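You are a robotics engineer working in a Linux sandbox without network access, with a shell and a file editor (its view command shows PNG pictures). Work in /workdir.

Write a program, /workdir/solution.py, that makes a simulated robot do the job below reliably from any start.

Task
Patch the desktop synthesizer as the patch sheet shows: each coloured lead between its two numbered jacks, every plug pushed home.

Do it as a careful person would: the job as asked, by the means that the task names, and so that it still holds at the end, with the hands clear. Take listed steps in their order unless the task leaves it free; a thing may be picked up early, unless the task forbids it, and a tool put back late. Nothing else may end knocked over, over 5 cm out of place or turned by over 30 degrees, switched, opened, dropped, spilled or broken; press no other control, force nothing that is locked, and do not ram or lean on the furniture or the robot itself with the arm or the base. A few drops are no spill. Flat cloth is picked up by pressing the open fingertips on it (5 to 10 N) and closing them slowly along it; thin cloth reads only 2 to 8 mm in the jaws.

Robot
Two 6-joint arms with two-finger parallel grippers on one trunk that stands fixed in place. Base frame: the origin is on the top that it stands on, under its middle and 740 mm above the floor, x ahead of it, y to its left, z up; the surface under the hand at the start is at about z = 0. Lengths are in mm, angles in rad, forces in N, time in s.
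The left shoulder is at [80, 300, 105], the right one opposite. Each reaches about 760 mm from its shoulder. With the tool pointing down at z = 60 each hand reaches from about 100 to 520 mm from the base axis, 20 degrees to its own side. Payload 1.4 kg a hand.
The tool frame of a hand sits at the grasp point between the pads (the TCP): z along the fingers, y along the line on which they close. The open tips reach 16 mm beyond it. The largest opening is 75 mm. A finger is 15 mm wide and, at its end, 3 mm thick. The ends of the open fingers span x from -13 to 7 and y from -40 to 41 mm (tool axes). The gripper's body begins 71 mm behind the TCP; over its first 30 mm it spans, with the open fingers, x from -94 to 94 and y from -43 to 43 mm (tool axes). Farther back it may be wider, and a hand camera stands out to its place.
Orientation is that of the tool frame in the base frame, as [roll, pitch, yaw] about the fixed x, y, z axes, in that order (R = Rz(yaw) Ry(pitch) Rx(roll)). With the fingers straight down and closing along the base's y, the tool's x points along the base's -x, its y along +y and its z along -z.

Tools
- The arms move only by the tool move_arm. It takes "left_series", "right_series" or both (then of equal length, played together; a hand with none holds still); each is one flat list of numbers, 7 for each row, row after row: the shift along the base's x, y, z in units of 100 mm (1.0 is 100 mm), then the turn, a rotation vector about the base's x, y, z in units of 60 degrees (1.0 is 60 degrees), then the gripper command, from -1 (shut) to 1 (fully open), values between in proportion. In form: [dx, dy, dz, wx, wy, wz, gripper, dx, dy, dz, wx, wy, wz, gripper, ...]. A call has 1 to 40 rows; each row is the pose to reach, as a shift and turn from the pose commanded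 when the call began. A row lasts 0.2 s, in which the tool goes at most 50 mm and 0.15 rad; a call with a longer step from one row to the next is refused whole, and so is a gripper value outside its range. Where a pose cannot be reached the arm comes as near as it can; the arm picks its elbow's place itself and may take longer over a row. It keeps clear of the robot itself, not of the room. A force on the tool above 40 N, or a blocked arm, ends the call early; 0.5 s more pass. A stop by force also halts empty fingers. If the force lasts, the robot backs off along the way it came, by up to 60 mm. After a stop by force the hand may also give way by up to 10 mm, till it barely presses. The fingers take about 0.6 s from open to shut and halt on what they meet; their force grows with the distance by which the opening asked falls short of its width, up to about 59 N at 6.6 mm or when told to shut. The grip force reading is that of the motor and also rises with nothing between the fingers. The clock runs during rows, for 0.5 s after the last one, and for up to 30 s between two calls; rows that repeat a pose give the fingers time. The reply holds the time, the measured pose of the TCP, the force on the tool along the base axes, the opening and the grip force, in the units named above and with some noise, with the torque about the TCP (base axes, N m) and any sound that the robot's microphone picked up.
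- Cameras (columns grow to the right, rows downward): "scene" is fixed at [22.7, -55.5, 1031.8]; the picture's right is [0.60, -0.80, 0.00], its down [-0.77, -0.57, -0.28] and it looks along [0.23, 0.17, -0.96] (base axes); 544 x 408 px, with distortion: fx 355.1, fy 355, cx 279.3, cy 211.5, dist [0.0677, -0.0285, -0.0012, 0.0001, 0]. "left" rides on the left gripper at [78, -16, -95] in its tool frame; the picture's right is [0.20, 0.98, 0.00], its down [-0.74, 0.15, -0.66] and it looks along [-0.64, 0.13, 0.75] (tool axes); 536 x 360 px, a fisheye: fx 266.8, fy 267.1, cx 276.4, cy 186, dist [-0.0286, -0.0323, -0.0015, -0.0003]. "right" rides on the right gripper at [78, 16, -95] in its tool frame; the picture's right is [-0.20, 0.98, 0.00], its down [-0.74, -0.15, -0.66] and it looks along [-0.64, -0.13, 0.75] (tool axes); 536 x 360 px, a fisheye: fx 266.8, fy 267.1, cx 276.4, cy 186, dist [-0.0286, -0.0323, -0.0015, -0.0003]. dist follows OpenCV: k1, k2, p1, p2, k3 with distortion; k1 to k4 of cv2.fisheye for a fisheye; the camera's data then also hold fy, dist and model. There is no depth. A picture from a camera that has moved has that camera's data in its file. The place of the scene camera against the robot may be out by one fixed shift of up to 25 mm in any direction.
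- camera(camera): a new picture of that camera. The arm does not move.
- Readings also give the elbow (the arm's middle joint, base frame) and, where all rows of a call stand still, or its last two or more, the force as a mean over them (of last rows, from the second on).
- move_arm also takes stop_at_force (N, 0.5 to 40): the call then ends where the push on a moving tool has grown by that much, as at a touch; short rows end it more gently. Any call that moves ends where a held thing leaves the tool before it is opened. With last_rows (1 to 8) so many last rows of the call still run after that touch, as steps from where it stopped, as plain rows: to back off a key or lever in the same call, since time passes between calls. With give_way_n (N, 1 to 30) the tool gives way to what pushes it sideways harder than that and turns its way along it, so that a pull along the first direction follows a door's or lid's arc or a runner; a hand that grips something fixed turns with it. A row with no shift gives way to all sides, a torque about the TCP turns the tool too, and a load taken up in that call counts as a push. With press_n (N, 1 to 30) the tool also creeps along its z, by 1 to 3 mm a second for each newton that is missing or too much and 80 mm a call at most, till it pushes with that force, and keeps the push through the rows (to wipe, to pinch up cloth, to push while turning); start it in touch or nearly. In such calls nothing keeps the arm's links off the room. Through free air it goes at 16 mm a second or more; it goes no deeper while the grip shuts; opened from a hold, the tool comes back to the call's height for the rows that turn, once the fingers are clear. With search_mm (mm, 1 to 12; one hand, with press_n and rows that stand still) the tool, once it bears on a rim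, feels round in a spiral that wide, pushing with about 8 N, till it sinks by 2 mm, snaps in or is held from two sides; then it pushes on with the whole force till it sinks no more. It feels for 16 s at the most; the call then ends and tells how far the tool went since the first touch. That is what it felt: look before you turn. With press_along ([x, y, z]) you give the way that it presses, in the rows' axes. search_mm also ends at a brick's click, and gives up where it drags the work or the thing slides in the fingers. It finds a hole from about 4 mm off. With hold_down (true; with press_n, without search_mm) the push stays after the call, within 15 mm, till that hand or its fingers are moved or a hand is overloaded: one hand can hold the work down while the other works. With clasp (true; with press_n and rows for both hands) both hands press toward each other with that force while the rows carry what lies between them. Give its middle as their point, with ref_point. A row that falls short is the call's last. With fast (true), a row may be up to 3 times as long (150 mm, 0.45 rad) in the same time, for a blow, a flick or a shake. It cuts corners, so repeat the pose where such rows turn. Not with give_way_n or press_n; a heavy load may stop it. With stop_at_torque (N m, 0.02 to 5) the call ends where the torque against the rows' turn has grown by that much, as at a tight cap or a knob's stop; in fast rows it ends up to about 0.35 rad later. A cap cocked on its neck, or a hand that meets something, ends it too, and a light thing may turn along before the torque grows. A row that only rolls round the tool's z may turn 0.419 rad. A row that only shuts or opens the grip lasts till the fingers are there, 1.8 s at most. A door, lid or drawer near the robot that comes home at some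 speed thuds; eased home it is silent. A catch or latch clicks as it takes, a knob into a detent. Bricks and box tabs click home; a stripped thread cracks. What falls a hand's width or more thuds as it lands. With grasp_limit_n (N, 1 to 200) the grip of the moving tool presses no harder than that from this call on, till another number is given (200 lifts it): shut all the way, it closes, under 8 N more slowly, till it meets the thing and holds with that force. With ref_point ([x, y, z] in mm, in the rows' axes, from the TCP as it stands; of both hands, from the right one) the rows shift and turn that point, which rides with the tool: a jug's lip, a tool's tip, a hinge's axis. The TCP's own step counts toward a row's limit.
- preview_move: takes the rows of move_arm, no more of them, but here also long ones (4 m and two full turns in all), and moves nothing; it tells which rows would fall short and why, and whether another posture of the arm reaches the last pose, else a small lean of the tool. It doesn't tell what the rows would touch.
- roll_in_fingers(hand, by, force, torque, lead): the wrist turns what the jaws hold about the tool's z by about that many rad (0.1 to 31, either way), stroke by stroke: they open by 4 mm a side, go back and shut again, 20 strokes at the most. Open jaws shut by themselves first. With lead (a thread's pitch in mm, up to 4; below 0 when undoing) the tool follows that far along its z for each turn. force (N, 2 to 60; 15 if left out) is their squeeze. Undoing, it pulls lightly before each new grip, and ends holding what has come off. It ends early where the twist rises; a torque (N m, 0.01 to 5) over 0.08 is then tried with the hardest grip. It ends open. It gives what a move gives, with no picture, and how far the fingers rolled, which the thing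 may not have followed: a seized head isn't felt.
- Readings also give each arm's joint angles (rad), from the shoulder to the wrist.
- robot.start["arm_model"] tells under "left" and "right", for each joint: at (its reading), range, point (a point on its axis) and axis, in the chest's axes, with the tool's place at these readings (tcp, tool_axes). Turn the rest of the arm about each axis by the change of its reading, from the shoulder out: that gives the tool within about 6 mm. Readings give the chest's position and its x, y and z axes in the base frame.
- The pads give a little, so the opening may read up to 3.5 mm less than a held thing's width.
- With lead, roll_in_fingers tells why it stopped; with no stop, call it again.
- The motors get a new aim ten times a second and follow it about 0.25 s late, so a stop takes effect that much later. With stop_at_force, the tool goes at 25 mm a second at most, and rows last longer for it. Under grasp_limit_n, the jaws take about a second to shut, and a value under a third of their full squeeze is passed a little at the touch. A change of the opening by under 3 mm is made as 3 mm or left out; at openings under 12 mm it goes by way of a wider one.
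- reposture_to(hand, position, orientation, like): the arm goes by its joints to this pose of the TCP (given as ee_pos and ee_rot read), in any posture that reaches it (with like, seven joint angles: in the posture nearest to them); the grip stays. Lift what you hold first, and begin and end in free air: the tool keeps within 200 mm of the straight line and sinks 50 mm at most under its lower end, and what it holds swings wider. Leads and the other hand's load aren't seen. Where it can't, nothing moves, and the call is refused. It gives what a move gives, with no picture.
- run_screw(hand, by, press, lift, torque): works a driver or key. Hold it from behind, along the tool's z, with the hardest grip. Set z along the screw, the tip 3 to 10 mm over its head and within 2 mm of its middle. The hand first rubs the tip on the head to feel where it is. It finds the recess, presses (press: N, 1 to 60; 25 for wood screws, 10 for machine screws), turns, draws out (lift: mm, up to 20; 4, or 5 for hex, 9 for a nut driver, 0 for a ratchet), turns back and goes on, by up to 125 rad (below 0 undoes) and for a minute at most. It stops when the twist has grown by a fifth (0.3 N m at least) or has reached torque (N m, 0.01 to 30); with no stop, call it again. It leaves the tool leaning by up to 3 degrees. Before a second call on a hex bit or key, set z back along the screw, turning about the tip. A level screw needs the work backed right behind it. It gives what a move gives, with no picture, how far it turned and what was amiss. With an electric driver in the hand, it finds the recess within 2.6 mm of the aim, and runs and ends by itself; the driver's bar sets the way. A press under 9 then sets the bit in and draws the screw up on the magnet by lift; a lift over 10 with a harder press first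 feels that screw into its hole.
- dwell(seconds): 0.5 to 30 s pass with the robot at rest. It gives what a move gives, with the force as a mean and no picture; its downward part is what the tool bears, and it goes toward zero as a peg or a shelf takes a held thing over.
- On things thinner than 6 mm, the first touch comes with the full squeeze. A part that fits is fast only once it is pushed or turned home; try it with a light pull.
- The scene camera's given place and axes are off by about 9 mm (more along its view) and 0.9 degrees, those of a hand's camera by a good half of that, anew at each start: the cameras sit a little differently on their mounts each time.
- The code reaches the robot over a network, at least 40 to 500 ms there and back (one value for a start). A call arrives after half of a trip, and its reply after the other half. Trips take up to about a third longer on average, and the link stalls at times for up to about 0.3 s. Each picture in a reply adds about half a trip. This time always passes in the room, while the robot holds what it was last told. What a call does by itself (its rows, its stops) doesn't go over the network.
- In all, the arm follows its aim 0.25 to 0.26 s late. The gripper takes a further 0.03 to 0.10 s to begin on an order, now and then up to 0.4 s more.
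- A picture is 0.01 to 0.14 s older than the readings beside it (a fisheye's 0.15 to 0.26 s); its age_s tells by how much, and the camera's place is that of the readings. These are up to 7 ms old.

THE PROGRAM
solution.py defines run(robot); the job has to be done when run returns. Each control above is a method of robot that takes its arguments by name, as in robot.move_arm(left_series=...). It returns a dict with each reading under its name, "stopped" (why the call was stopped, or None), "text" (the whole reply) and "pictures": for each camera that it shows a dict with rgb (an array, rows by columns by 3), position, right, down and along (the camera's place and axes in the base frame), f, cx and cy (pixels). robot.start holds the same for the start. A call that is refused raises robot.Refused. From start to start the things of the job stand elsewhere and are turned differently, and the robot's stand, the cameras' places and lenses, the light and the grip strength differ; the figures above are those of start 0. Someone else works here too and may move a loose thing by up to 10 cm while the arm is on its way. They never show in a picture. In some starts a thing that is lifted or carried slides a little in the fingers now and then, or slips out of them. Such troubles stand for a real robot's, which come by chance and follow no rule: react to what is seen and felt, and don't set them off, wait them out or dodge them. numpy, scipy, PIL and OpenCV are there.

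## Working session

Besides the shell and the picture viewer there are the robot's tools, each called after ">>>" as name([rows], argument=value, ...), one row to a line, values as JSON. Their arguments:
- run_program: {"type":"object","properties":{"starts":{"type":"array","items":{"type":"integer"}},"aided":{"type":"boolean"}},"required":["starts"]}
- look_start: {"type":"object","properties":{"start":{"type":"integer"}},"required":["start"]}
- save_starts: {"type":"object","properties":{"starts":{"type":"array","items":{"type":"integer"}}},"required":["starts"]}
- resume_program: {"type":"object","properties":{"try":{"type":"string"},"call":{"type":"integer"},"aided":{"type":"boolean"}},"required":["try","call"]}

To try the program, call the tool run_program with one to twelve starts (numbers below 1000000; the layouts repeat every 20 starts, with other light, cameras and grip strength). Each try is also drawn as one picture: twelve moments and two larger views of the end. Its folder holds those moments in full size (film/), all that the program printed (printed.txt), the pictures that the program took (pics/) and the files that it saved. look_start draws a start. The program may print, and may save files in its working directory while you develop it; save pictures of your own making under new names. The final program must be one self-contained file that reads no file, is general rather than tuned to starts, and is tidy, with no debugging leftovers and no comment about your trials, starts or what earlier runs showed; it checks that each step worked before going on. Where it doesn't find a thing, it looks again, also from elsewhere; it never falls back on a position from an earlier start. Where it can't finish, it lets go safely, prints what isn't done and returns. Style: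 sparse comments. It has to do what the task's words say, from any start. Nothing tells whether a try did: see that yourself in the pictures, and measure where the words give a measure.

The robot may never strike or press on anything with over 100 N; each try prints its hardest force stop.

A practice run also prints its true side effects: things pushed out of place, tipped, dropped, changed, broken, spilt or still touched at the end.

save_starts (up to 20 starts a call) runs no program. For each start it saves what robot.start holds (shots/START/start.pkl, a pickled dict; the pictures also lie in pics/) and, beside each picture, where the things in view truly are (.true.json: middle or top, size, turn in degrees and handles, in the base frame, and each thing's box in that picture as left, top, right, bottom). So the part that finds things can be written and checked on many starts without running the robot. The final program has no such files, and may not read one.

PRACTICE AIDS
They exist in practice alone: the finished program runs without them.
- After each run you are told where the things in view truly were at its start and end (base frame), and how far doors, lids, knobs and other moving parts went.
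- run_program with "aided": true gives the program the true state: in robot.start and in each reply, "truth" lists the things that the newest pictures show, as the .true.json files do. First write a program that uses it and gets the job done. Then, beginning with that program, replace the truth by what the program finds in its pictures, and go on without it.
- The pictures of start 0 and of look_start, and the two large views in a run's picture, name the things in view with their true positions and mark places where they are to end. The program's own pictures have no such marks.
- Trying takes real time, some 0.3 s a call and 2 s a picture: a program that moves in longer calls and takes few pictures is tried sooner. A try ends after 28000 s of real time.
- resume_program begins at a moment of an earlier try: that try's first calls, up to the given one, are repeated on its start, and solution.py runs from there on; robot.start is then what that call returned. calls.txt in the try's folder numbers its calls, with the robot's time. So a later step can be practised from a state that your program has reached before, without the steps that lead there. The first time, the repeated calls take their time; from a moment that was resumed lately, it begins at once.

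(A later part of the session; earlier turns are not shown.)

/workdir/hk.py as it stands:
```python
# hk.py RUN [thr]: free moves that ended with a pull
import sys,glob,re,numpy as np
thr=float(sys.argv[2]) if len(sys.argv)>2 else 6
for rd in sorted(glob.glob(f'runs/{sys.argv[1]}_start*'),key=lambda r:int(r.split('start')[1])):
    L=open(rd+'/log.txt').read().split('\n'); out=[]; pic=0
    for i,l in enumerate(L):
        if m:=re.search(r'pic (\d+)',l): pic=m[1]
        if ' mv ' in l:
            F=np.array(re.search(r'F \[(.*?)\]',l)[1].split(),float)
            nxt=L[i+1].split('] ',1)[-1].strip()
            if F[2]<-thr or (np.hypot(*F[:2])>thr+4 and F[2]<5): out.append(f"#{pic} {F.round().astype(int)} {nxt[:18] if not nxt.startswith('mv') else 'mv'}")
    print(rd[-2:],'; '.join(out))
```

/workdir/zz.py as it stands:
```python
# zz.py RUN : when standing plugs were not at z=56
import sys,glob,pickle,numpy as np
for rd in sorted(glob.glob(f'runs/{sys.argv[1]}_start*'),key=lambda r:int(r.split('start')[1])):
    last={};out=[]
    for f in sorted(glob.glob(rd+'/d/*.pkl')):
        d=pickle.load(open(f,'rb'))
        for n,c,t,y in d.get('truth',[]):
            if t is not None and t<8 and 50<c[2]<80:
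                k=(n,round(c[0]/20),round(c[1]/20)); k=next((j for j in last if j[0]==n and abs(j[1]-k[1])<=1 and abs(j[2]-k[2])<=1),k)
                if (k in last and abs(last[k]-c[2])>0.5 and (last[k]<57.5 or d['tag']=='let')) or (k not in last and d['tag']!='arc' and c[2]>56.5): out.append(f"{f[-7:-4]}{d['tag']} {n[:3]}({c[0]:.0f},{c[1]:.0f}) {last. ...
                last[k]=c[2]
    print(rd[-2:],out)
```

>>> run_program(starts=[61,62,63,64,65,66,67,68,69,70,71,72], aided=true)

```text
start 61: the program ran to its end; ended at 1262 s after 871 calls; force stops 0; side effects: none; picture: runs/022_start61/film.png
truly, at the start (base frame, mm): red patch lead middle [374.0, 415.0, 11.0]; red patch plug middle [210.0, 425.0, 15.0], turned 90.0 degrees; red patch plug middle [285.0, 399.0, 15.0], turned 90.0 degrees; yellow patch lead middle [374.0, 357.0, 11.0]; yellow patch plug middle [210.0, 367.0, 15.0], turned 90.0 degrees; yellow patch plug middle [285.0, 341.0, 15.0], turned 90.0 degrees; green patch lead middle [374.0, 299.0, 11.0]; green patch plug middle [210.0, 309.0, 15.0], turned 90.0 degrees; green patch plug middle [285.0, 283.0, 15.0], turned 90.0 degrees; blue patch lead middle [374.0, 241.0, 11.0]; blue patch plug middle [210.0, 251.0, 15.0], turned 90.0 degrees; blue patch plug middle [285.0, 225.0, 15.0], turned 90.0 degrees; orange patch lead middle [374.0, -245.0, 11.0]; orange patch plug middle [210.0, -235.0, 15.0], turned 90.0 degrees; orange patch plug middle [285.0, -261.0, 15.0], turned 90.0 degrees; purple patch lead middle [374.0, -315.0, 11.0]
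truly, at the end (base frame, mm): red patch lead middle [332.0, 131.0, 160.0]; red patch plug middle [297.0, 107.0, 56.0], turned 61.0 degrees; red patch plug middle [297.0, 149.0, 56.0], turned 113.0 degrees; yellow patch lead middle [267.0, 162.0, 145.0]; yellow patch plug middle [243.0, 65.0, 56.0], turned 113.0 degrees; yellow patch plug middle [243.0, 149.0, 56.0], turned 115.0 degrees; green patch lead middle [305.0, 86.0, 124.0]; green patch plug middle [297.0, -19.0, 57.0], turned 116.0 degrees; green patch plug middle [243.0, 107.0, 56.0], turned 97.0 degrees; blue patch lead middle [287.0, 10.0, 158.0]; blue patch plug middle [243.0, -19.0, 56.0], turned 150.0 degrees; blue patch plug middle [243.0, 23.0, 56.0], turned 112.0 degrees; orange patch lead middle [332.0, -119.0, 117.0]; orange patch plug middle [243.0, -61.0, 56.0], turned -25.0 degrees; orange patch plug middle [297.0, -103.0, 56.0], turned 64.0 degrees; purple patch lead middle [311.0, -10.0, 144.0]
[1131] SETBACK yellow 11 the plug was drawn out

start 62: the program ran to its end; ended at 1061 s after 780 calls; force stops 0; side effects: none; picture: runs/022_start62/film.png
truly, at the start (base frame, mm): red patch lead middle [367.0, 516.0, 11.0]; red patch plug middle [203.0, 524.0, 15.0], turned 91.0 degrees; red patch plug middle [278.0, 499.0, 15.0], turned 91.0 degrees; yellow patch lead middle [368.0, 458.0, 11.0]; yellow patch plug middle [204.0, 466.0, 15.0], turned 91.0 degrees; yellow patch plug middle [279.0, 441.0, 15.0], turned 91.0 degrees; green patch lead middle [369.0, 400.0, 11.0]; green patch plug middle [204.0, 408.0, 15.0], turned 91.0 degrees; green patch plug middle [280.0, 383.0, 15.0], turned 91.0 degrees; blue patch lead middle [369.0, 343.0, 11.0]; blue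 patch plug middle [205.0, 350.0, 15.0], turned 91.0 degrees; blue patch plug middle [281.0, 325.0, 15.0], turned 91.0 degrees; orange patch lead middle [374.0, -145.0, 11.0]; orange patch plug middle [210.0, -135.0, 15.0], turned 90.0 degrees; orange patch plug middle [285.0, -161.0, 15.0], turned 90.0 degrees; purple patch lead middle [374.0, -215.0, 11.0]
truly, at the end (base frame, mm): red patch lead middle [292.0, 258.0, 149.0]; red patch plug middle [296.0, 207.0, 56.0], turned 60.0 degrees; red patch plug middle [295.0, 247.0, 77.0], turned 115.0 degrees; yellow patch lead middle [272.0, 257.0, 148.0]; yellow patch plug middle [242.0, 165.0, 56.0], turned 94.0 degrees; yellow patch plug middle [242.0, 249.0, 56.0], turned 112.0 degrees; green patch lead middle [301.0, 193.0, 134.0]; green patch plug middle [297.0, 81.0, 56.0], turned 116.0 degrees; green patch plug middle [242.0, 207.0, 56.0], turned 102.0 degrees; blue patch lead middle [274.0, 168.0, 126.0]; blue patch plug middle [243.0, 81.0, 56.0], turned 96.0 degrees; blue patch plug middle [243.0, 123.0, 56.0], turned 104.0 degrees; orange patch lead middle [338.0, 3.0, 135.0]; orange patch plug middle [243.0, 39.0, 56.0], turned 68.0 degrees; orange patch plug middle [297.0, -3.0, 56.0], turned 100.0 degrees; purple patch lead middle [316.0, 89.0, 140.0]

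start 63: the program ran to its end; ended at 1306 s after 781 calls; force stops 1, the hardest at 40 N; side effects: none; picture: runs/022_start63/film.png
truly, at the start (base frame, mm): red patch lead middle [374.0, 365.0, 11.0]; red patch plug middle [210.0, 375.0, 15.0], turned 90.0 degrees; red patch plug middle [285.0, 349.0, 15.0], turned 90.0 degrees; yellow patch lead middle [374.0, 307.0, 11.0]; yellow patch plug middle [210.0, 317.0, 15.0], turned 90.0 degrees; yellow patch plug middle [285.0, 291.0, 15.0], turned 90.0 degrees; green patch lead middle [374.0, 249.0, 11.0]; green patch plug middle [210.0, 259.0, 15.0], turned 90.0 degrees; green patch plug middle [285.0, 233.0, 15.0], turned 90.0 degrees; blue patch lead middle [374.0, 191.0, 11.0]; blue patch plug middle [210.0, 201.0, 15.0], turned 90.0 degrees; blue patch plug middle [285.0, 175.0, 15.0], turned 90.0 degrees; orange patch lead middle [374.0, -295.0, 11.0]; orange patch plug middle [210.0, -285.0, 15.0], turned 90.0 degrees; orange patch plug middle [285.0, -311.0, 15.0], turned 90.0 degrees; purple patch lead middle [374.0, -365.0, 11.0]
truly, at the end (base frame, mm): red patch lead middle [331.0, 117.0, 141.0]; red patch plug middle [297.0, 57.0, 56.0], turned 61.0 degrees; red patch plug middle [297.0, 99.0, 56.0], turned 97.0 degrees; yellow patch lead middle [277.0, 100.0, 149.0]; yellow patch plug middle [243.0, 15.0, 56.0], turned 116.0 degrees; yellow patch plug middle [243.0, 99.0, 56.0], turned 115.0 degrees; green patch lead middle [306.0, 43.0, 123.0]; green patch plug middle [297.0, -69.0, 56.0], turned 99.0 degrees; green patch plug middle [243.0, 57.0, 56.0], turned 114.0 degrees; blue patch lead middle [287.0, -37.0, 158.0]; blue patch plug middle [243.0, -69.0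, 56.0], turned 148.0 degrees; blue patch plug middle [243.0, -27.0, 56.0], turned 115.0 degrees; orange patch lead middle [331.0, -167.0, 127.0]; orange patch plug middle [243.0, -111.0, 56.0], turned -39.0 degrees; orange patch plug middle [297.0, -153.0, 56.0], turned 66.0 degrees; purple patch lead middle [309.0, -60.0, 146.0]

start 64: the program ran to its end; ended at 1123 s after 910 calls; force stops 0; side effects: none; picture: runs/022_start64/film.png
truly, at the start (base frame, mm): red patch lead middle [424.0, 515.0, 11.0]; red patch plug middle [260.0, 525.0, 15.0], turned 90.0 degrees; red patch plug middle [335.0, 499.0, 15.0], turned 90.0 degrees; yellow patch lead middle [424.0, 457.0, 11.0]; yellow patch plug middle [260.0, 467.0, 15.0], turned 90.0 degrees; yellow patch plug middle [335.0, 441.0, 15.0], turned 90.0 degrees; green patch lead middle [424.0, 399.0, 11.0]; green patch plug middle [260.0, 409.0, 15.0], turned 90.0 degrees; green patch plug middle [335.0, 383.0, 15.0], turned 90.0 degrees; blue patch lead middle [424.0, 341.0, 11.0]; blue patch plug middle [260.0, 351.0, 15.0], turned 90.0 degrees; blue patch plug middle [335.0, 325.0, 15.0], turned 90.0 degrees; orange patch lead middle [424.0, -145.0, 11.0]; orange patch plug middle [260.0, -135.0, 15.0], turned 90.0 degrees; orange patch plug middle [335.0, -161.0, 15.0], turned 90.0 degrees; purple patch lead middle [424.0, -215.0, 11.0]
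truly, at the end (base frame, mm): red patch lead middle [370.0, 270.0, 148.0]; red patch plug middle [347.0, 207.0, 56.0], turned 60.0 degrees; red patch plug middle [347.0, 249.0, 56.0], turned 97.0 degrees; yellow patch lead middle [319.0, 261.0, 145.0]; yellow patch plug middle [293.0, 165.0, 56.0], turned 114.0 degrees; yellow patch plug middle [293.0, 249.0, 56.0], turned 94.0 degrees; green patch lead middle [350.0, 195.0, 137.0]; green patch plug middle [347.0, 81.0, 56.0], turned 143.0 degrees; green patch plug middle [293.0, 207.0, 56.0], turned 95.0 degrees; blue patch lead middle [325.0, 156.0, 141.0]; blue patch plug middle [293.0, 81.0, 56.0], turned 132.0 degrees; blue patch plug middle [293.0, 123.0, 56.0], turned 107.0 degrees; orange patch lead middle [388.0, 4.0, 137.0]; orange patch plug middle [293.0, 39.0, 57.0], turned 83.0 degrees; orange patch plug middle [347.0, -3.0, 56.0], turned 101.0 degrees; purple patch lead middle [361.0, 91.0, 145.0]
[302] SETBACK orange 7 the plug was drawn out
[335] SETBACK orange 7 the plug sits badly in the fingers

start 65: the program ran to its end; ended at 1291 s after 990 calls; force stops 0; side effects: none; picture: runs/022_start65/film.png
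truly, at the start (base frame, mm): red patch lead middle [424.0, 415.0, 11.0]; red patch plug middle [260.0, 425.0, 15.0], turned 90.0 degrees; red patch plug middle [335.0, 399.0, 15.0], turned 90.0 degrees; yellow patch lead middle [424.0, 357.0, 11.0]; yellow patch plug middle [260.0, 367.0, 15.0], turned 90.0 degrees; yellow patch plug middle [335.0, 341.0, 15.0], turned 90.0 degrees; green patch lead middle [424.0, 299.0, 11.0]; green patch plug middle [260.0, 309.0, 15.0], turned 90.0 degrees; green patch plug middle [335.0, 283.0, 15.0], turned 90.0 degrees; blue patch lead middle [424.0, 241.0, 11.0]; blue patch plug middle [260.0, 251.0, 15.0], turned 90.0 degrees; blue patch plug middle [335.0, 225.0, 15.0], turned 90.0 degrees; orange patch lead middle [424.0, -245.0, 11.0]; orange patch plug middle [260.0, -235.0, 15.0], turned 90.0 degrees; orange patch plug middle [335.0, -261.0, 15.0], turned 90.0 degrees; purple patch lead middle [424.0, -315.0, 11.0]
truly, at the end (base frame, mm): red patch lead middle [375.0, 165.0, 152.0]; red patch plug middle [347.0, 107.0, 56.0], turned 114.0 degrees; red patch plug middle [347.0, 149.0, 56.0], turned 96.0 degrees; yellow patch lead middle [322.0, 160.0, 144.0]; yellow patch plug middle [293.0, 65.0, 56.0], turned 97.0 degrees; yellow patch plug middle [293.0, 149.0, 56.0], turned 96.0 degrees; green patch lead middle [355.0, 94.0, 130.0]; green patch plug middle [347.0, -19.0, 56.0], turned 116.0 degrees; green patch plug middle [293.0, 107.0, 56.0], turned 114.0 degrees; blue patch lead middle [346.0, 0.0, 146.0]; blue patch plug middle [293.0, -19.0, 56.0], turned 134.0 degrees; blue patch plug middle [293.0, 23.0, 56.0], turned 96.0 degrees; orange patch lead middle [381.0, -119.0, 120.0]; orange patch plug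 middle [293.0, -61.0, 56.0], turned -23.0 degrees; orange patch plug middle [347.0, -103.0, 56.0], turned 64.0 degrees; purple patch lead middle [365.0, -10.0, 140.0]
[212] SETBACK red 2 the plug was drawn out
[220] SETBACK red 2 the plug sits badly in the fingers
[248] SETBACK red 2 the fingers hold something else
[766] SETBACK white 8 the plug was drawn out
[789] SETBACK white 8 the plug sits badly in the fingers
[929] SETBACK white 16 the plug could not be brought to the jack

start 66: the program ran to its end; ended at 928 s after 700 calls; force stops 0; side effects: syn white lead is still touched; picture: runs/022_start66/film.png
truly, at the start (base frame, mm): red patch lead middle [374.0, 365.0, 11.0]; red patch plug middle [210.0, 375.0, 15.0], turned 90.0 degrees; red patch plug middle [285.0, 349.0, 15.0], turned 90.0 degrees; yellow patch lead middle [374.0, 307.0, 11.0]; yellow patch plug middle [210.0, 317.0, 15.0], turned 90.0 degrees; yellow patch plug middle [285.0, 291.0, 15.0], turned 90.0 degrees; green patch lead middle [374.0, 249.0, 11.0]; green patch plug middle [210.0, 259.0, 15.0], turned 90.0 degrees; green patch plug middle [285.0, 233.0, 15.0], turned 90.0 degrees; blue patch lead middle [374.0, 191.0, 11.0]; blue patch plug middle [210.0, 201.0, 15.0], turned 90.0 degrees; blue patch plug middle [285.0, 175.0, 15.0], turned 90.0 degrees; orange patch lead middle [374.0, -295.0, 11.0]; orange patch plug middle [210.0, -285.0, 15.0], turned 90.0 degrees; orange patch plug middle [285.0, -311.0, 15.0], turned 90.0 degrees; purple patch lead middle [374.0, -365.0, 11.0]
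truly, at the end (base frame, mm): red patch lead middle [223.0, -26.0, 105.0]; red patch plug middle [224.0, 34.0, 57.0], turned 71.0 degrees; red patch plug middle [213.0, 74.0, 56.0], turned 109.0 degrees; yellow patch lead middle [225.0, 144.0, 97.0]; yellow patch plug middle [203.0, 314.0, 16.0], turned 8.0 degrees; yellow patch plug middle [161.0, 60.0, 56.0], turned 86.0 degrees; green patch lead middle [280.0, -37.0, 105.0]; green patch plug middle [172.0, 20.0, 56.0], turned 111.0 degrees; green patch plug middle [256.0, -88.0, 56.0], turned -140.0 degrees; blue patch lead middle [241.0, -72.0, 158.0]; blue patch plug middle [204.0, -102.0, 56.0], turned 141.0 degrees; blue patch plug middle [193.0, -61.0, 56.0], turned 114.0 degrees; orange patch lead middle [318.0, -146.0, 133.0]; orange patch plug middle [215.0, -143.0, 56.0], turned 81.0 degrees; orange patch plug middle [278.0, -169.0, 56.0], turned -156.0 degrees; purple patch lead middle [260.0, -74.0, 150.0]
[383] SETBACK green 5 its plug lies out of reach
[790] SETBACK blue 13 the grasp missed
[919] SETBACK yellow 11 out of reach
[921] SETBACK yellow 11 out of reach
[923] SETBACK yellow 11 out of reach
[924] SETBACK yellow 11 out of reach
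[926] SETBACK yellow 11 out of reach
Not done: cap
Not done: the yellow lead is not home in jack 11

start 67: the program ran to its end; ended at 1270 s after 827 calls; force stops 0; side effects: none; picture: runs/022_start67/film.png
truly, at the start (base frame, mm): red patch lead middle [424.0, 465.0, 11.0]; red patch plug middle [260.0, 475.0, 15.0], turned 90.0 degrees; red patch plug middle [335.0, 449.0, 15.0], turned 90.0 degrees; yellow patch lead middle [424.0, 407.0, 11.0]; yellow patch plug middle [260.0, 417.0, 15.0], turned 90.0 degrees; yellow patch plug middle [335.0, 391.0, 15.0], turned 90.0 degrees; green patch lead middle [424.0, 349.0, 11.0]; green patch plug middle [260.0, 359.0, 15.0], turned 90.0 degrees; green patch plug middle [335.0, 333.0, 15.0], turned 90.0 degrees; blue patch lead middle [424.0, 291.0, 11.0]; blue patch plug middle [260.0, 301.0, 15.0], turned 90.0 degrees; blue patch plug middle [335.0, 275.0, 15.0], turned 90.0 degrees; orange patch lead middle [424.0, -195.0, 11.0]; orange patch plug middle [260.0, -185.0, 15.0], turned 90.0 degrees; orange patch plug middle [335.0, -211.0, 15.0], turned 90.0 degrees; purple patch lead middle [424.0, -265.0, 11.0]
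truly, at the end (base frame, mm): red patch lead middle [365.0, 225.0, 134.0]; red patch plug middle [347.0, 157.0, 56.0], turned 111.0 degrees; red patch plug middle [347.0, 199.0, 56.0], turned 114.0 degrees; yellow patch lead middle [425.0, 406.0, 11.0]; yellow patch plug middle [263.0, 433.0, 15.0], turned 77.0 degrees; yellow patch plug middle [336.0, 391.0, 15.0], turned 90.0 degrees; green patch lead middle [353.0, 146.0, 125.0]; green patch plug middle [347.0, 31.0, 56.0], turned 113.0 degrees; green patch plug middle [293.0, 157.0, 56.0], turned 94.0 degrees; blue patch lead middle [347.0, 162.0, 112.0]; blue patch plug middle [262.0, 295.0, 19.0], turned 51.0 degrees; blue patch plug middle [293.0, 73.0, 56.0], turned 114.0 degrees; orange patch lead middle [386.0, -48.0, 141.0]; orange patch plug middle [293.0, -11.0, 56.0], turned 84.0 degrees; orange patch plug middle [347.0, -53.0, 56.0], turned 101.0 degrees; purple patch lead middle [361.0, 40.0, 145.0]
[234] SETBACK red 2 the plug was drawn out
[259] SETBACK red 2 the plug sits badly in the fingers
[303] SETBACK red 2 the plug could not be brought to the jack
[338] SETBACK red 2 the plug could not be brought to the jack
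[657] SETBACK orange 7 the pin did not find the jack's mouth
Not done: cap
Not done: the yellow lead is not home in jack 9
Not done: the yellow lead is not home in jack 11
Not done: the blue lead is not home in jack 13

start 68: the program ran to its end; ended at 1075 s after 787 calls; force stops 2, the hardest at 40 N; side effects: none; picture: runs/022_start68/film.png
truly, at the start (base frame, mm): red patch lead middle [374.0, 415.0, 11.0]; red patch plug middle [210.0, 425.0, 15.0], turned 90.0 degrees; red patch plug middle [285.0, 399.0, 15.0], turned 90.0 degrees; yellow patch lead middle [374.0, 357.0, 11.0]; yellow patch plug middle [210.0, 367.0, 15.0], turned 90.0 degrees; yellow patch plug middle [285.0, 341.0, 15.0], turned 90.0 degrees; green patch lead middle [374.0, 299.0, 11.0]; green patch plug middle [210.0, 309.0, 15.0], turned 90.0 degrees; green patch plug middle [285.0, 283.0, 15.0], turned 90.0 degrees; blue patch lead middle [374.0, 241.0, 11.0]; blue patch plug middle [210.0, 251.0, 15.0], turned 90.0 degrees; blue patch plug middle [285.0, 225.0, 15.0], turned 90.0 degrees; orange patch lead middle [374.0, -245.0, 11.0]; orange patch plug middle [210.0, -235.0, 15.0], turned 90.0 degrees; orange patch plug middle [285.0, -261.0, 15.0], turned 90.0 degrees; purple patch lead middle [374.0, -315.0, 11.0]
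truly, at the end (base frame, mm): red patch lead middle [307.0, 116.0, 170.0]; red patch plug middle [297.0, 107.0, 56.0], turned 60.0 degrees; red patch plug middle [297.0, 149.0, 56.0], turned 95.0 degrees; yellow patch lead middle [271.0, 159.0, 146.0]; yellow patch plug middle [243.0, 65.0, 56.0], turned 95.0 degrees; yellow patch plug middle [243.0, 149.0, 56.0], turned 95.0 degrees; green patch lead middle [300.0, 91.0, 140.0]; green patch plug middle [297.0, -19.0, 56.0], turned 98.0 degrees; green patch plug middle [243.0, 107.0, 56.0], turned 112.0 degrees; blue patch lead middle [278.0, 61.0, 135.0]; blue patch plug middle [243.0, -19.0, 56.0], turned 138.0 degrees; blue patch plug middle [243.0, 23.0, 56.0], turned 111.0 degrees; orange patch lead middle [332.0, -117.0, 121.0]; orange patch plug middle [243.0, -61.0, 56.0], turned -39.0 degrees; orange patch plug middle [297.0, -103.0, 56.0], turned 67.0 degrees; purple patch lead middle [308.0, -9.0, 148.0]
[282] SETBACK orange 14 the grasp missed
[301] SETBACK orange 14 the grasp missed

start 69: the program ran to its end; ended at 1132 s after 773 calls; force stops 0; side effects: none; picture: runs/022_start69/film.png
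truly, at the start (base frame, mm): red patch lead middle [374.0, 415.0, 11.0]; red patch plug middle [210.0, 425.0, 15.0], turned 90.0 degrees; red patch plug middle [285.0, 399.0, 15.0], turned 90.0 degrees; yellow patch lead middle [374.0, 357.0, 11.0]; yellow patch plug middle [210.0, 367.0, 15.0], turned 90.0 degrees; yellow patch plug middle [285.0, 341.0, 15.0], turned 90.0 degrees; green patch lead middle [374.0, 299.0, 11.0]; green patch plug middle [210.0, 309.0, 15.0], turned 90.0 degrees; green patch plug middle [285.0, 283.0, 15.0], turned 90.0 degrees; blue patch lead middle [374.0, 241.0, 11.0]; blue patch plug middle [210.0, 251.0, 15.0], turned 90.0 degrees; blue patch plug middle [285.0, 225.0, 15.0], turned 90.0 degrees; orange patch lead middle [374.0, -245.0, 11.0]; orange patch plug middle [210.0, -235.0, 15.0], turned 90.0 degrees; orange patch plug middle [285.0, -261.0, 15.0], turned 90.0 degrees; purple patch lead middle [374.0, -315.0, 11.0]
truly, at the end (base frame, mm): red patch lead middle [314.0, 167.0, 145.0]; red patch plug middle [297.0, 107.0, 56.0], turned 60.0 degrees; red patch plug middle [297.0, 149.0, 56.0], turned 95.0 degrees; yellow patch lead middle [276.0, 157.0, 142.0]; yellow patch plug middle [243.0, 65.0, 56.0], turned 96.0 degrees; yellow patch plug middle [243.0, 149.0, 56.0], turned 96.0 degrees; green patch lead middle [304.0, 91.0, 130.0]; green patch plug middle [297.0, -19.0, 56.0], turned 119.0 degrees; green patch plug middle [243.0, 107.0, 56.0], turned 97.0 degrees; blue patch lead middle [292.0, 27.0, 151.0]; blue patch plug middle [243.0, -19.0, 56.0], turned 132.0 degrees; blue patch plug middle [243.0, 23.0, 56.0], turned 95.0 degrees; orange patch lead middle [331.0, -118.0, 125.0]; orange patch plug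 middle [243.0, -61.0, 56.0], turned -23.0 degrees; orange patch plug middle [297.0, -103.0, 56.0], turned 65.0 degrees; purple patch lead middle [304.0, -7.0, 150.0]

start 70: the program ran to its end; ended at 1304 s after 861 calls; force stops 0; side effects: none; picture: runs/022_start70/film.png
truly, at the start (base frame, mm): red patch lead middle [374.0, 315.0, 11.0]; red patch plug middle [210.0, 325.0, 15.0], turned 90.0 degrees; red patch plug middle [285.0, 299.0, 15.0], turned 90.0 degrees; yellow patch lead middle [374.0, 257.0, 11.0]; yellow patch plug middle [210.0, 267.0, 15.0], turned 90.0 degrees; yellow patch plug middle [285.0, 241.0, 15.0], turned 90.0 degrees; green patch lead middle [374.0, 199.0, 11.0]; green patch plug middle [210.0, 209.0, 15.0], turned 90.0 degrees; green patch plug middle [285.0, 183.0, 15.0], turned 90.0 degrees; blue patch lead middle [374.0, 141.0, 11.0]; blue patch plug middle [210.0, 151.0, 15.0], turned 90.0 degrees; blue patch plug middle [285.0, 125.0, 15.0], turned 90.0 degrees; orange patch lead middle [374.0, -345.0, 11.0]; orange patch plug middle [210.0, -335.0, 15.0], turned 90.0 degrees; orange patch plug middle [285.0, -361.0, 15.0], turned 90.0 degrees; purple patch lead middle [374.0, -415.0, 11.0]
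truly, at the end (base frame, mm): red patch lead middle [333.0, 34.0, 162.0]; red patch plug middle [297.0, 7.0, 56.0], turned 133.0 degrees; red patch plug middle [297.0, 49.0, 56.0], turned 99.0 degrees; yellow patch lead middle [375.0, 257.0, 11.0]; yellow patch plug middle [211.0, 268.0, 15.0], turned 90.0 degrees; yellow patch plug middle [285.0, 241.0, 15.0], turned 90.0 degrees; green patch lead middle [302.0, -16.0, 142.0]; green patch plug middle [297.0, -119.0, 56.0], turned 100.0 degrees; green patch plug middle [243.0, 7.0, 56.0], turned 97.0 degrees; blue patch lead middle [282.0, -38.0, 134.0]; blue patch plug middle [243.0, -119.0, 56.0], turned 100.0 degrees; blue patch plug middle [243.0, -77.0, 56.0], turned 113.0 degrees; orange patch lead middle [331.0, -215.0, 127.0]; orange patch plug middle [243.0, -161.0, 57.0], turned -41.0 degrees; orange patch plug middle [297.0, -203.0, 56.0], turned 64.0 degrees; purple patch lead middle [309.0, -109.0, 146.0]
[250] SETBACK red 2 the pin did not find the jack's mouth
[433] SETBACK orange 14 the plug sits badly in the fingers
[506] SETBACK orange 14 the plug was drawn out
[522] SETBACK orange 14 the plug sits badly in the fingers
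[1046] SETBACK white 16 the plug could not be brought to the jack
Not done: cap
Not done: the yellow lead is not home in jack 9
Not done: the yellow lead is not home in jack 11

start 71: the program ran to its end; ended at 1277 s after 774 calls; force stops 0; side effects: none; picture: runs/022_start71/film.png
truly, at the start (base frame, mm): red patch lead middle [374.0, 365.0, 11.0]; red patch plug middle [210.0, 375.0, 15.0], turned 90.0 degrees; red patch plug middle [285.0, 349.0, 15.0], turned 90.0 degrees; yellow patch lead middle [374.0, 307.0, 11.0]; yellow patch plug middle [210.0, 317.0, 15.0], turned 90.0 degrees; yellow patch plug middle [285.0, 291.0, 15.0], turned 90.0 degrees; green patch lead middle [374.0, 249.0, 11.0]; green patch plug middle [210.0, 259.0, 15.0], turned 90.0 degrees; green patch plug middle [285.0, 233.0, 15.0], turned 90.0 degrees; blue patch lead middle [374.0, 191.0, 11.0]; blue patch plug middle [210.0, 201.0, 15.0], turned 90.0 degrees; blue patch plug middle [285.0, 175.0, 15.0], turned 90.0 degrees; orange patch lead middle [374.0, -295.0, 11.0]; orange patch plug middle [210.0, -285.0, 15.0], turned 90.0 degrees; orange patch plug middle [285.0, -311.0, 15.0], turned 90.0 degrees; purple patch lead middle [374.0, -365.0, 11.0]
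truly, at the end (base frame, mm): red patch lead middle [338.0, 116.0, 140.0]; red patch plug middle [297.0, 57.0, 56.0], turned 63.0 degrees; red patch plug middle [297.0, 99.0, 56.0], turned 98.0 degrees; yellow patch lead middle [270.0, 112.0, 143.0]; yellow patch plug middle [243.0, 15.0, 56.0], turned 113.0 degrees; yellow patch plug middle [243.0, 99.0, 56.0], turned 115.0 degrees; green patch lead middle [305.0, 42.0, 120.0]; green patch plug middle [297.0, -69.0, 56.0], turned 145.0 degrees; green patch plug middle [243.0, 57.0, 56.0], turned 97.0 degrees; blue patch lead middle [290.0, -38.0, 156.0]; blue patch plug middle [243.0, -69.0, 56.0], turned 150.0 degrees; blue patch plug middle [243.0, -27.0, 56.0], turned 113.0 degrees; orange patch lead middle [340.0, -134.0, 139.0]; orange patch plug middle [243.0, -111.0, 56.0], turned 85.0 degrees; orange patch plug middle [297.0, -153.0, 56.0], turned -171.0 degrees; purple patch lead middle [311.0, -59.0, 145.0]

start 72: the program ran to its end; ended at 1179 s after 766 calls; force stops 0; side effects: none; picture: runs/022_start72/film.png
truly, at the start (base frame, mm): red patch lead middle [424.0, 365.0, 11.0]; red patch plug middle [260.0, 375.0, 15.0], turned 90.0 degrees; red patch plug middle [335.0, 349.0, 15.0], turned 90.0 degrees; yellow patch lead middle [424.0, 307.0, 11.0]; yellow patch plug middle [260.0, 317.0, 15.0], turned 90.0 degrees; yellow patch plug middle [335.0, 291.0, 15.0], turned 90.0 degrees; green patch lead middle [424.0, 249.0, 11.0]; green patch plug middle [260.0, 259.0, 15.0], turned 90.0 degrees; green patch plug middle [335.0, 233.0, 15.0], turned 90.0 degrees; blue patch lead middle [424.0, 191.0, 11.0]; blue patch plug middle [260.0, 201.0, 15.0], turned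 90.0 degrees; blue patch plug middle [335.0, 175.0, 15.0], turned 90.0 degrees; orange patch lead middle [424.0, -295.0, 11.0]; orange patch plug middle [260.0, -285.0, 15.0], turned 90.0 degrees; orange patch plug middle [335.0, -311.0, 15.0], turned 90.0 degrees; purple patch lead middle [424.0, -365.0, 11.0]
truly, at the end (base frame, mm): red patch lead middle [384.0, 116.0, 147.0]; red patch plug middle [347.0, 57.0, 56.0], turned 61.0 degrees; red patch plug middle [347.0, 99.0, 56.0], turned 95.0 degrees; yellow patch lead middle [321.0, 109.0, 146.0]; yellow patch plug middle [293.0, 15.0, 56.0], turned 95.0 degrees; yellow patch plug middle [293.0, 99.0, 56.0], turned 97.0 degrees; green patch lead middle [354.0, 44.0, 129.0]; green patch plug middle [347.0, -69.0, 56.0], turned 99.0 degrees; green patch plug middle [293.0, 57.0, 56.0], turned 94.0 degrees; blue patch lead middle [338.0, -30.0, 153.0]; blue patch plug middle [293.0, -69.0, 56.0], turned -174.0 degrees; blue patch plug middle [293.0, -27.0, 56.0], turned 113.0 degrees; orange patch lead middle [391.0, -133.0, 126.0]; orange patch plug middle [293.0, -111.0, 56.0], turned 86.0 degrees; orange patch plug middle [347.0, -153.0, 56.0], turned -133.0 degrees; purple patch lead middle [359.0, -59.0, 146.0]
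```

```bash
cd /workdir; grep -c TRACE runs/022*/log.txt; grep variant runs/022*/log.txt; python zz.py 022; grep INSPECT runs/022*/log.txt; python hk.py 022
```

```text
runs/022_start61/log.txt:0
runs/022_start62/log.txt:0
runs/022_start63/log.txt:0
runs/022_start64/log.txt:0
runs/022_start65/log.txt:0
runs/022_start66/log.txt:0
runs/022_start67/log.txt:0
runs/022_start68/log.txt:0
runs/022_start69/log.txt:0
runs/022_start70/log.txt:0
runs/022_start71/log.txt:0
runs/022_start72/log.txt:0
runs/022_start61/log.txt:[0.0] variant 0
runs/022_start62/log.txt:[0.0] variant 1
runs/022_start63/log.txt:[0.0] variant 0
runs/022_start64/log.txt:[0.0] variant 1
runs/022_start65/log.txt:[0.0] variant 0
runs/022_start66/log.txt:[0.0] variant 1
runs/022_start67/log.txt:[0.0] variant 1
runs/022_start68/log.txt:[0.0] variant 0
runs/022_start69/log.txt:[0.0] variant 0
runs/022_start70/log.txt:[0.0] variant 0
runs/022_start71/log.txt:[0.0] variant 1
runs/022_start72/log.txt:[0.0] variant 1
61 ['084let gre(297,-19) 76.0>57.0']
62 ['141show red(297,246) 56.0>78.0']
63 []
64 ['044let ora(293,39) 77.0>57.0']
65 []
66 ['133show red(224,34) 56.0>57.0']
67 []
68 []
69 []
70 ['092let ora(243,-161) 79.0>57.0']
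71 []
72 []
runs/022_start61/log.txt:[1209.2] INSPECT {1: [0.5, 3.5], 2: [3.0, 22.0], 7: [2.0, 0.5], 14: [2.0, 1.0, 1.0], 10: [2.0, 2.0], 5: [2.5, 2.0, 2.0], 15: [1.0, 0.5], 3: [2.0, 0.5, 1.0], 8: [3.5], 16: [2.0, 2.5], 12: [1.0, 0.5, 0.5], 13: [0.5, 0.5, 0.0], 9: [1.5, 2.0], 11: [2.5, 2.0, 2.0]} set()
runs/022_start61/log.txt:[1250.7] INSPECT {1: [0.5, 3.5], 2: [3.0], 7: [2.0, 0.5], 14: [1.5, 1.0, 2.0], 10: [1.5, 2.0], 5: [1.5, 2.0, 2.5], 15: [1.0, 0.5], 3: [0.5, 2.0, 25.0], 8: [3.5, 3.0], 16: [3.0, 3.0], 12: [0.5, 1.0, 0.5], 13: [0.5, 0.0, 1.0], 9: [2.0, 2.0], 11: [2.0, 2.0, 2.0]} set()
runs/022_start62/log.txt:[1050.9] INSPECT {1: [0.5, 22.0], 2: [2.0, 2.5], 14: [1.5, 1.0, 0.5], 7: [1.0, 0.5], 10: [1.0, 2.0], 5: [2.0, 1.5, 2.0], 15: [1.0, 0.5], 3: [1.5, 0.5, 0.5], 8: [3.5, 3.0], 16: [3.0, 3.5], 12: [0.5, 0.0, 0.5], 13: [0.5, 0.5, 0.0], 9: [1.5, 2.0], 11: [1.5, 1.5, 1.5]} set()
runs/022_start63/log.txt:[1293.6] INSPECT {1: [0.5, 3.0], 2: [2.5], 7: [2.0, 0.5], 14: [2.0, 1.5, 1.0], 10: [2.0, 2.0], 5: [2.5, 1.5, 2.0], 15: [1.0, 0.5], 3: [1.5, 1.0, 0.5], 8: [2.5], 16: [3.0, 2.0], 12: [1.0, 0.5, 0.5], 13: [1.0, 1.0, 0.0], 9: [1.5, 2.0], 11: [2.0, 1.5, 2.0]} set()
runs/022_start64/log.txt:[1113.6] INSPECT {1: [0.5, 2.5], 2: [1.5, 3.0], 14: [2.0, 1.0, 0.5], 7: [1.5, 0.5], 10: [1.0, 1.5], 5: [2.0, 1.0, 2.0], 15: [1.0, 0.5], 3: [1.0, 0.5, 0.5], 8: [2.0], 16: [2.5, 2.0], 12: [0.5, 0.0, 0.5], 13: [0.0, 1.0, 0.0], 9: [1.0, 1.5], 11: [1.0, 1.0, 1.5]} set()
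runs/022_start65/log.txt:[1282.0] INSPECT {1: [0.5, 2.0], 2: [2.0, 2.0], 7: [2.0, 2.0], 14: [1.5, 1.0, 1.0], 10: [1.0, 1.5], 5: [2.0, 2.0, 2.5], 15: [1.0, 0.5], 3: [1.5, 0.5, 1.0], 8: [3.5, 3.0], 16: [2.0, 2.5], 12: [0.5, 0.0, 0.5], 13: [0.5, 0.5, 0.0], 9: [1.0, 1.5], 11: [2.0, 1.5, 2.5]} set()
runs/022_start68/log.txt:[1065.2] INSPECT {1: [0.5, 2.0], 2: [2.0, 2.0], 7: [1.5, 1.5], 14: [1.5, 0.5, 0.5], 10: [1.0, 1.5], 5: [2.0, 1.0, 2.0], 15: [0.5, 0.5], 3: [1.0, 0.5, 0.5], 8: [3.0], 16: [2.0, 2.0], 12: [0.5, 0.0, 0.5], 13: [0.5, 0.5, 0.5], 9: [1.0, 1.5], 11: [1.0, 1.0, 1.5]} set()
runs/022_start69/log.txt:[1121.5] INSPECT {1: [0.5, 2.5], 2: [2.0, 2.0], 7: [1.0, 0.5], 14: [1.0, 0.5, 0.5], 10: [1.0, 1.0], 5: [1.5, 1.0, 1.5], 15: [0.5, 0.5], 3: [1.0, 0.5, 0.5], 8: [3.0], 16: [1.5, 2.5], 12: [0.5, 0.0, 0.0], 13: [0.5, 0.5, 0.0], 9: [1.0, 1.5], 11: [1.0, 1.0, 1.5]} set()
runs/022_start71/log.txt:[1264.9] INSPECT {1: [0.5, 2.0], 2: [1.5], 14: [1.0, 0.5, 0.5], 7: [1.5, 1.0], 10: [1.0, 1.5], 5: [1.5, 2.0, 2.0], 15: [1.0, 1.0], 3: [1.5, 0.5, 1.0], 8: [5.0, 3.0], 16: [1.5, 3.0], 12: [0.5, 0.0, 1.0], 13: [0.0, 1.0, 0.5], 9: [1.0, 1.0], 11: [1.0, 1.0, 1.5]} set()
runs/022_start72/log.txt:[1168.4] INSPECT {1: [0.5, 1.5], 2: [2.0], 14: [1.5, 1.5, 1.0], 7: [1.5, 2.0], 10: [1.0, 1.5], 5: [1.5, 1.5], 15: [1.0, 0.5], 3: [1.0, 1.0, 1.0], 8: [3.5, 2.5], 16: [2.5, 2.5], 12: [0.5, 0.0, 0.5], 13: [0.0, 0.5, 0.0], 9: [1.0, 1.5], 11: [1.5, 1.5, 2.0]} set()
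61 
62 #24 [ 1  1 -7] mv; #98 [-4 -9 -3] mv
63 
64 #183 [ 2  0 -7] pic 184 l arc; #184 [ 2  0 -8] mv
65 
66 
67 #148 [ -6 -11  -4] mv; #148 [-4 -9 -4] mv; #148 [-4 -9 -2] miss [1.3 3.7] 6 [; #151 [ -4 -10  -1] mv
68 
69 
70 
71 
72 
```

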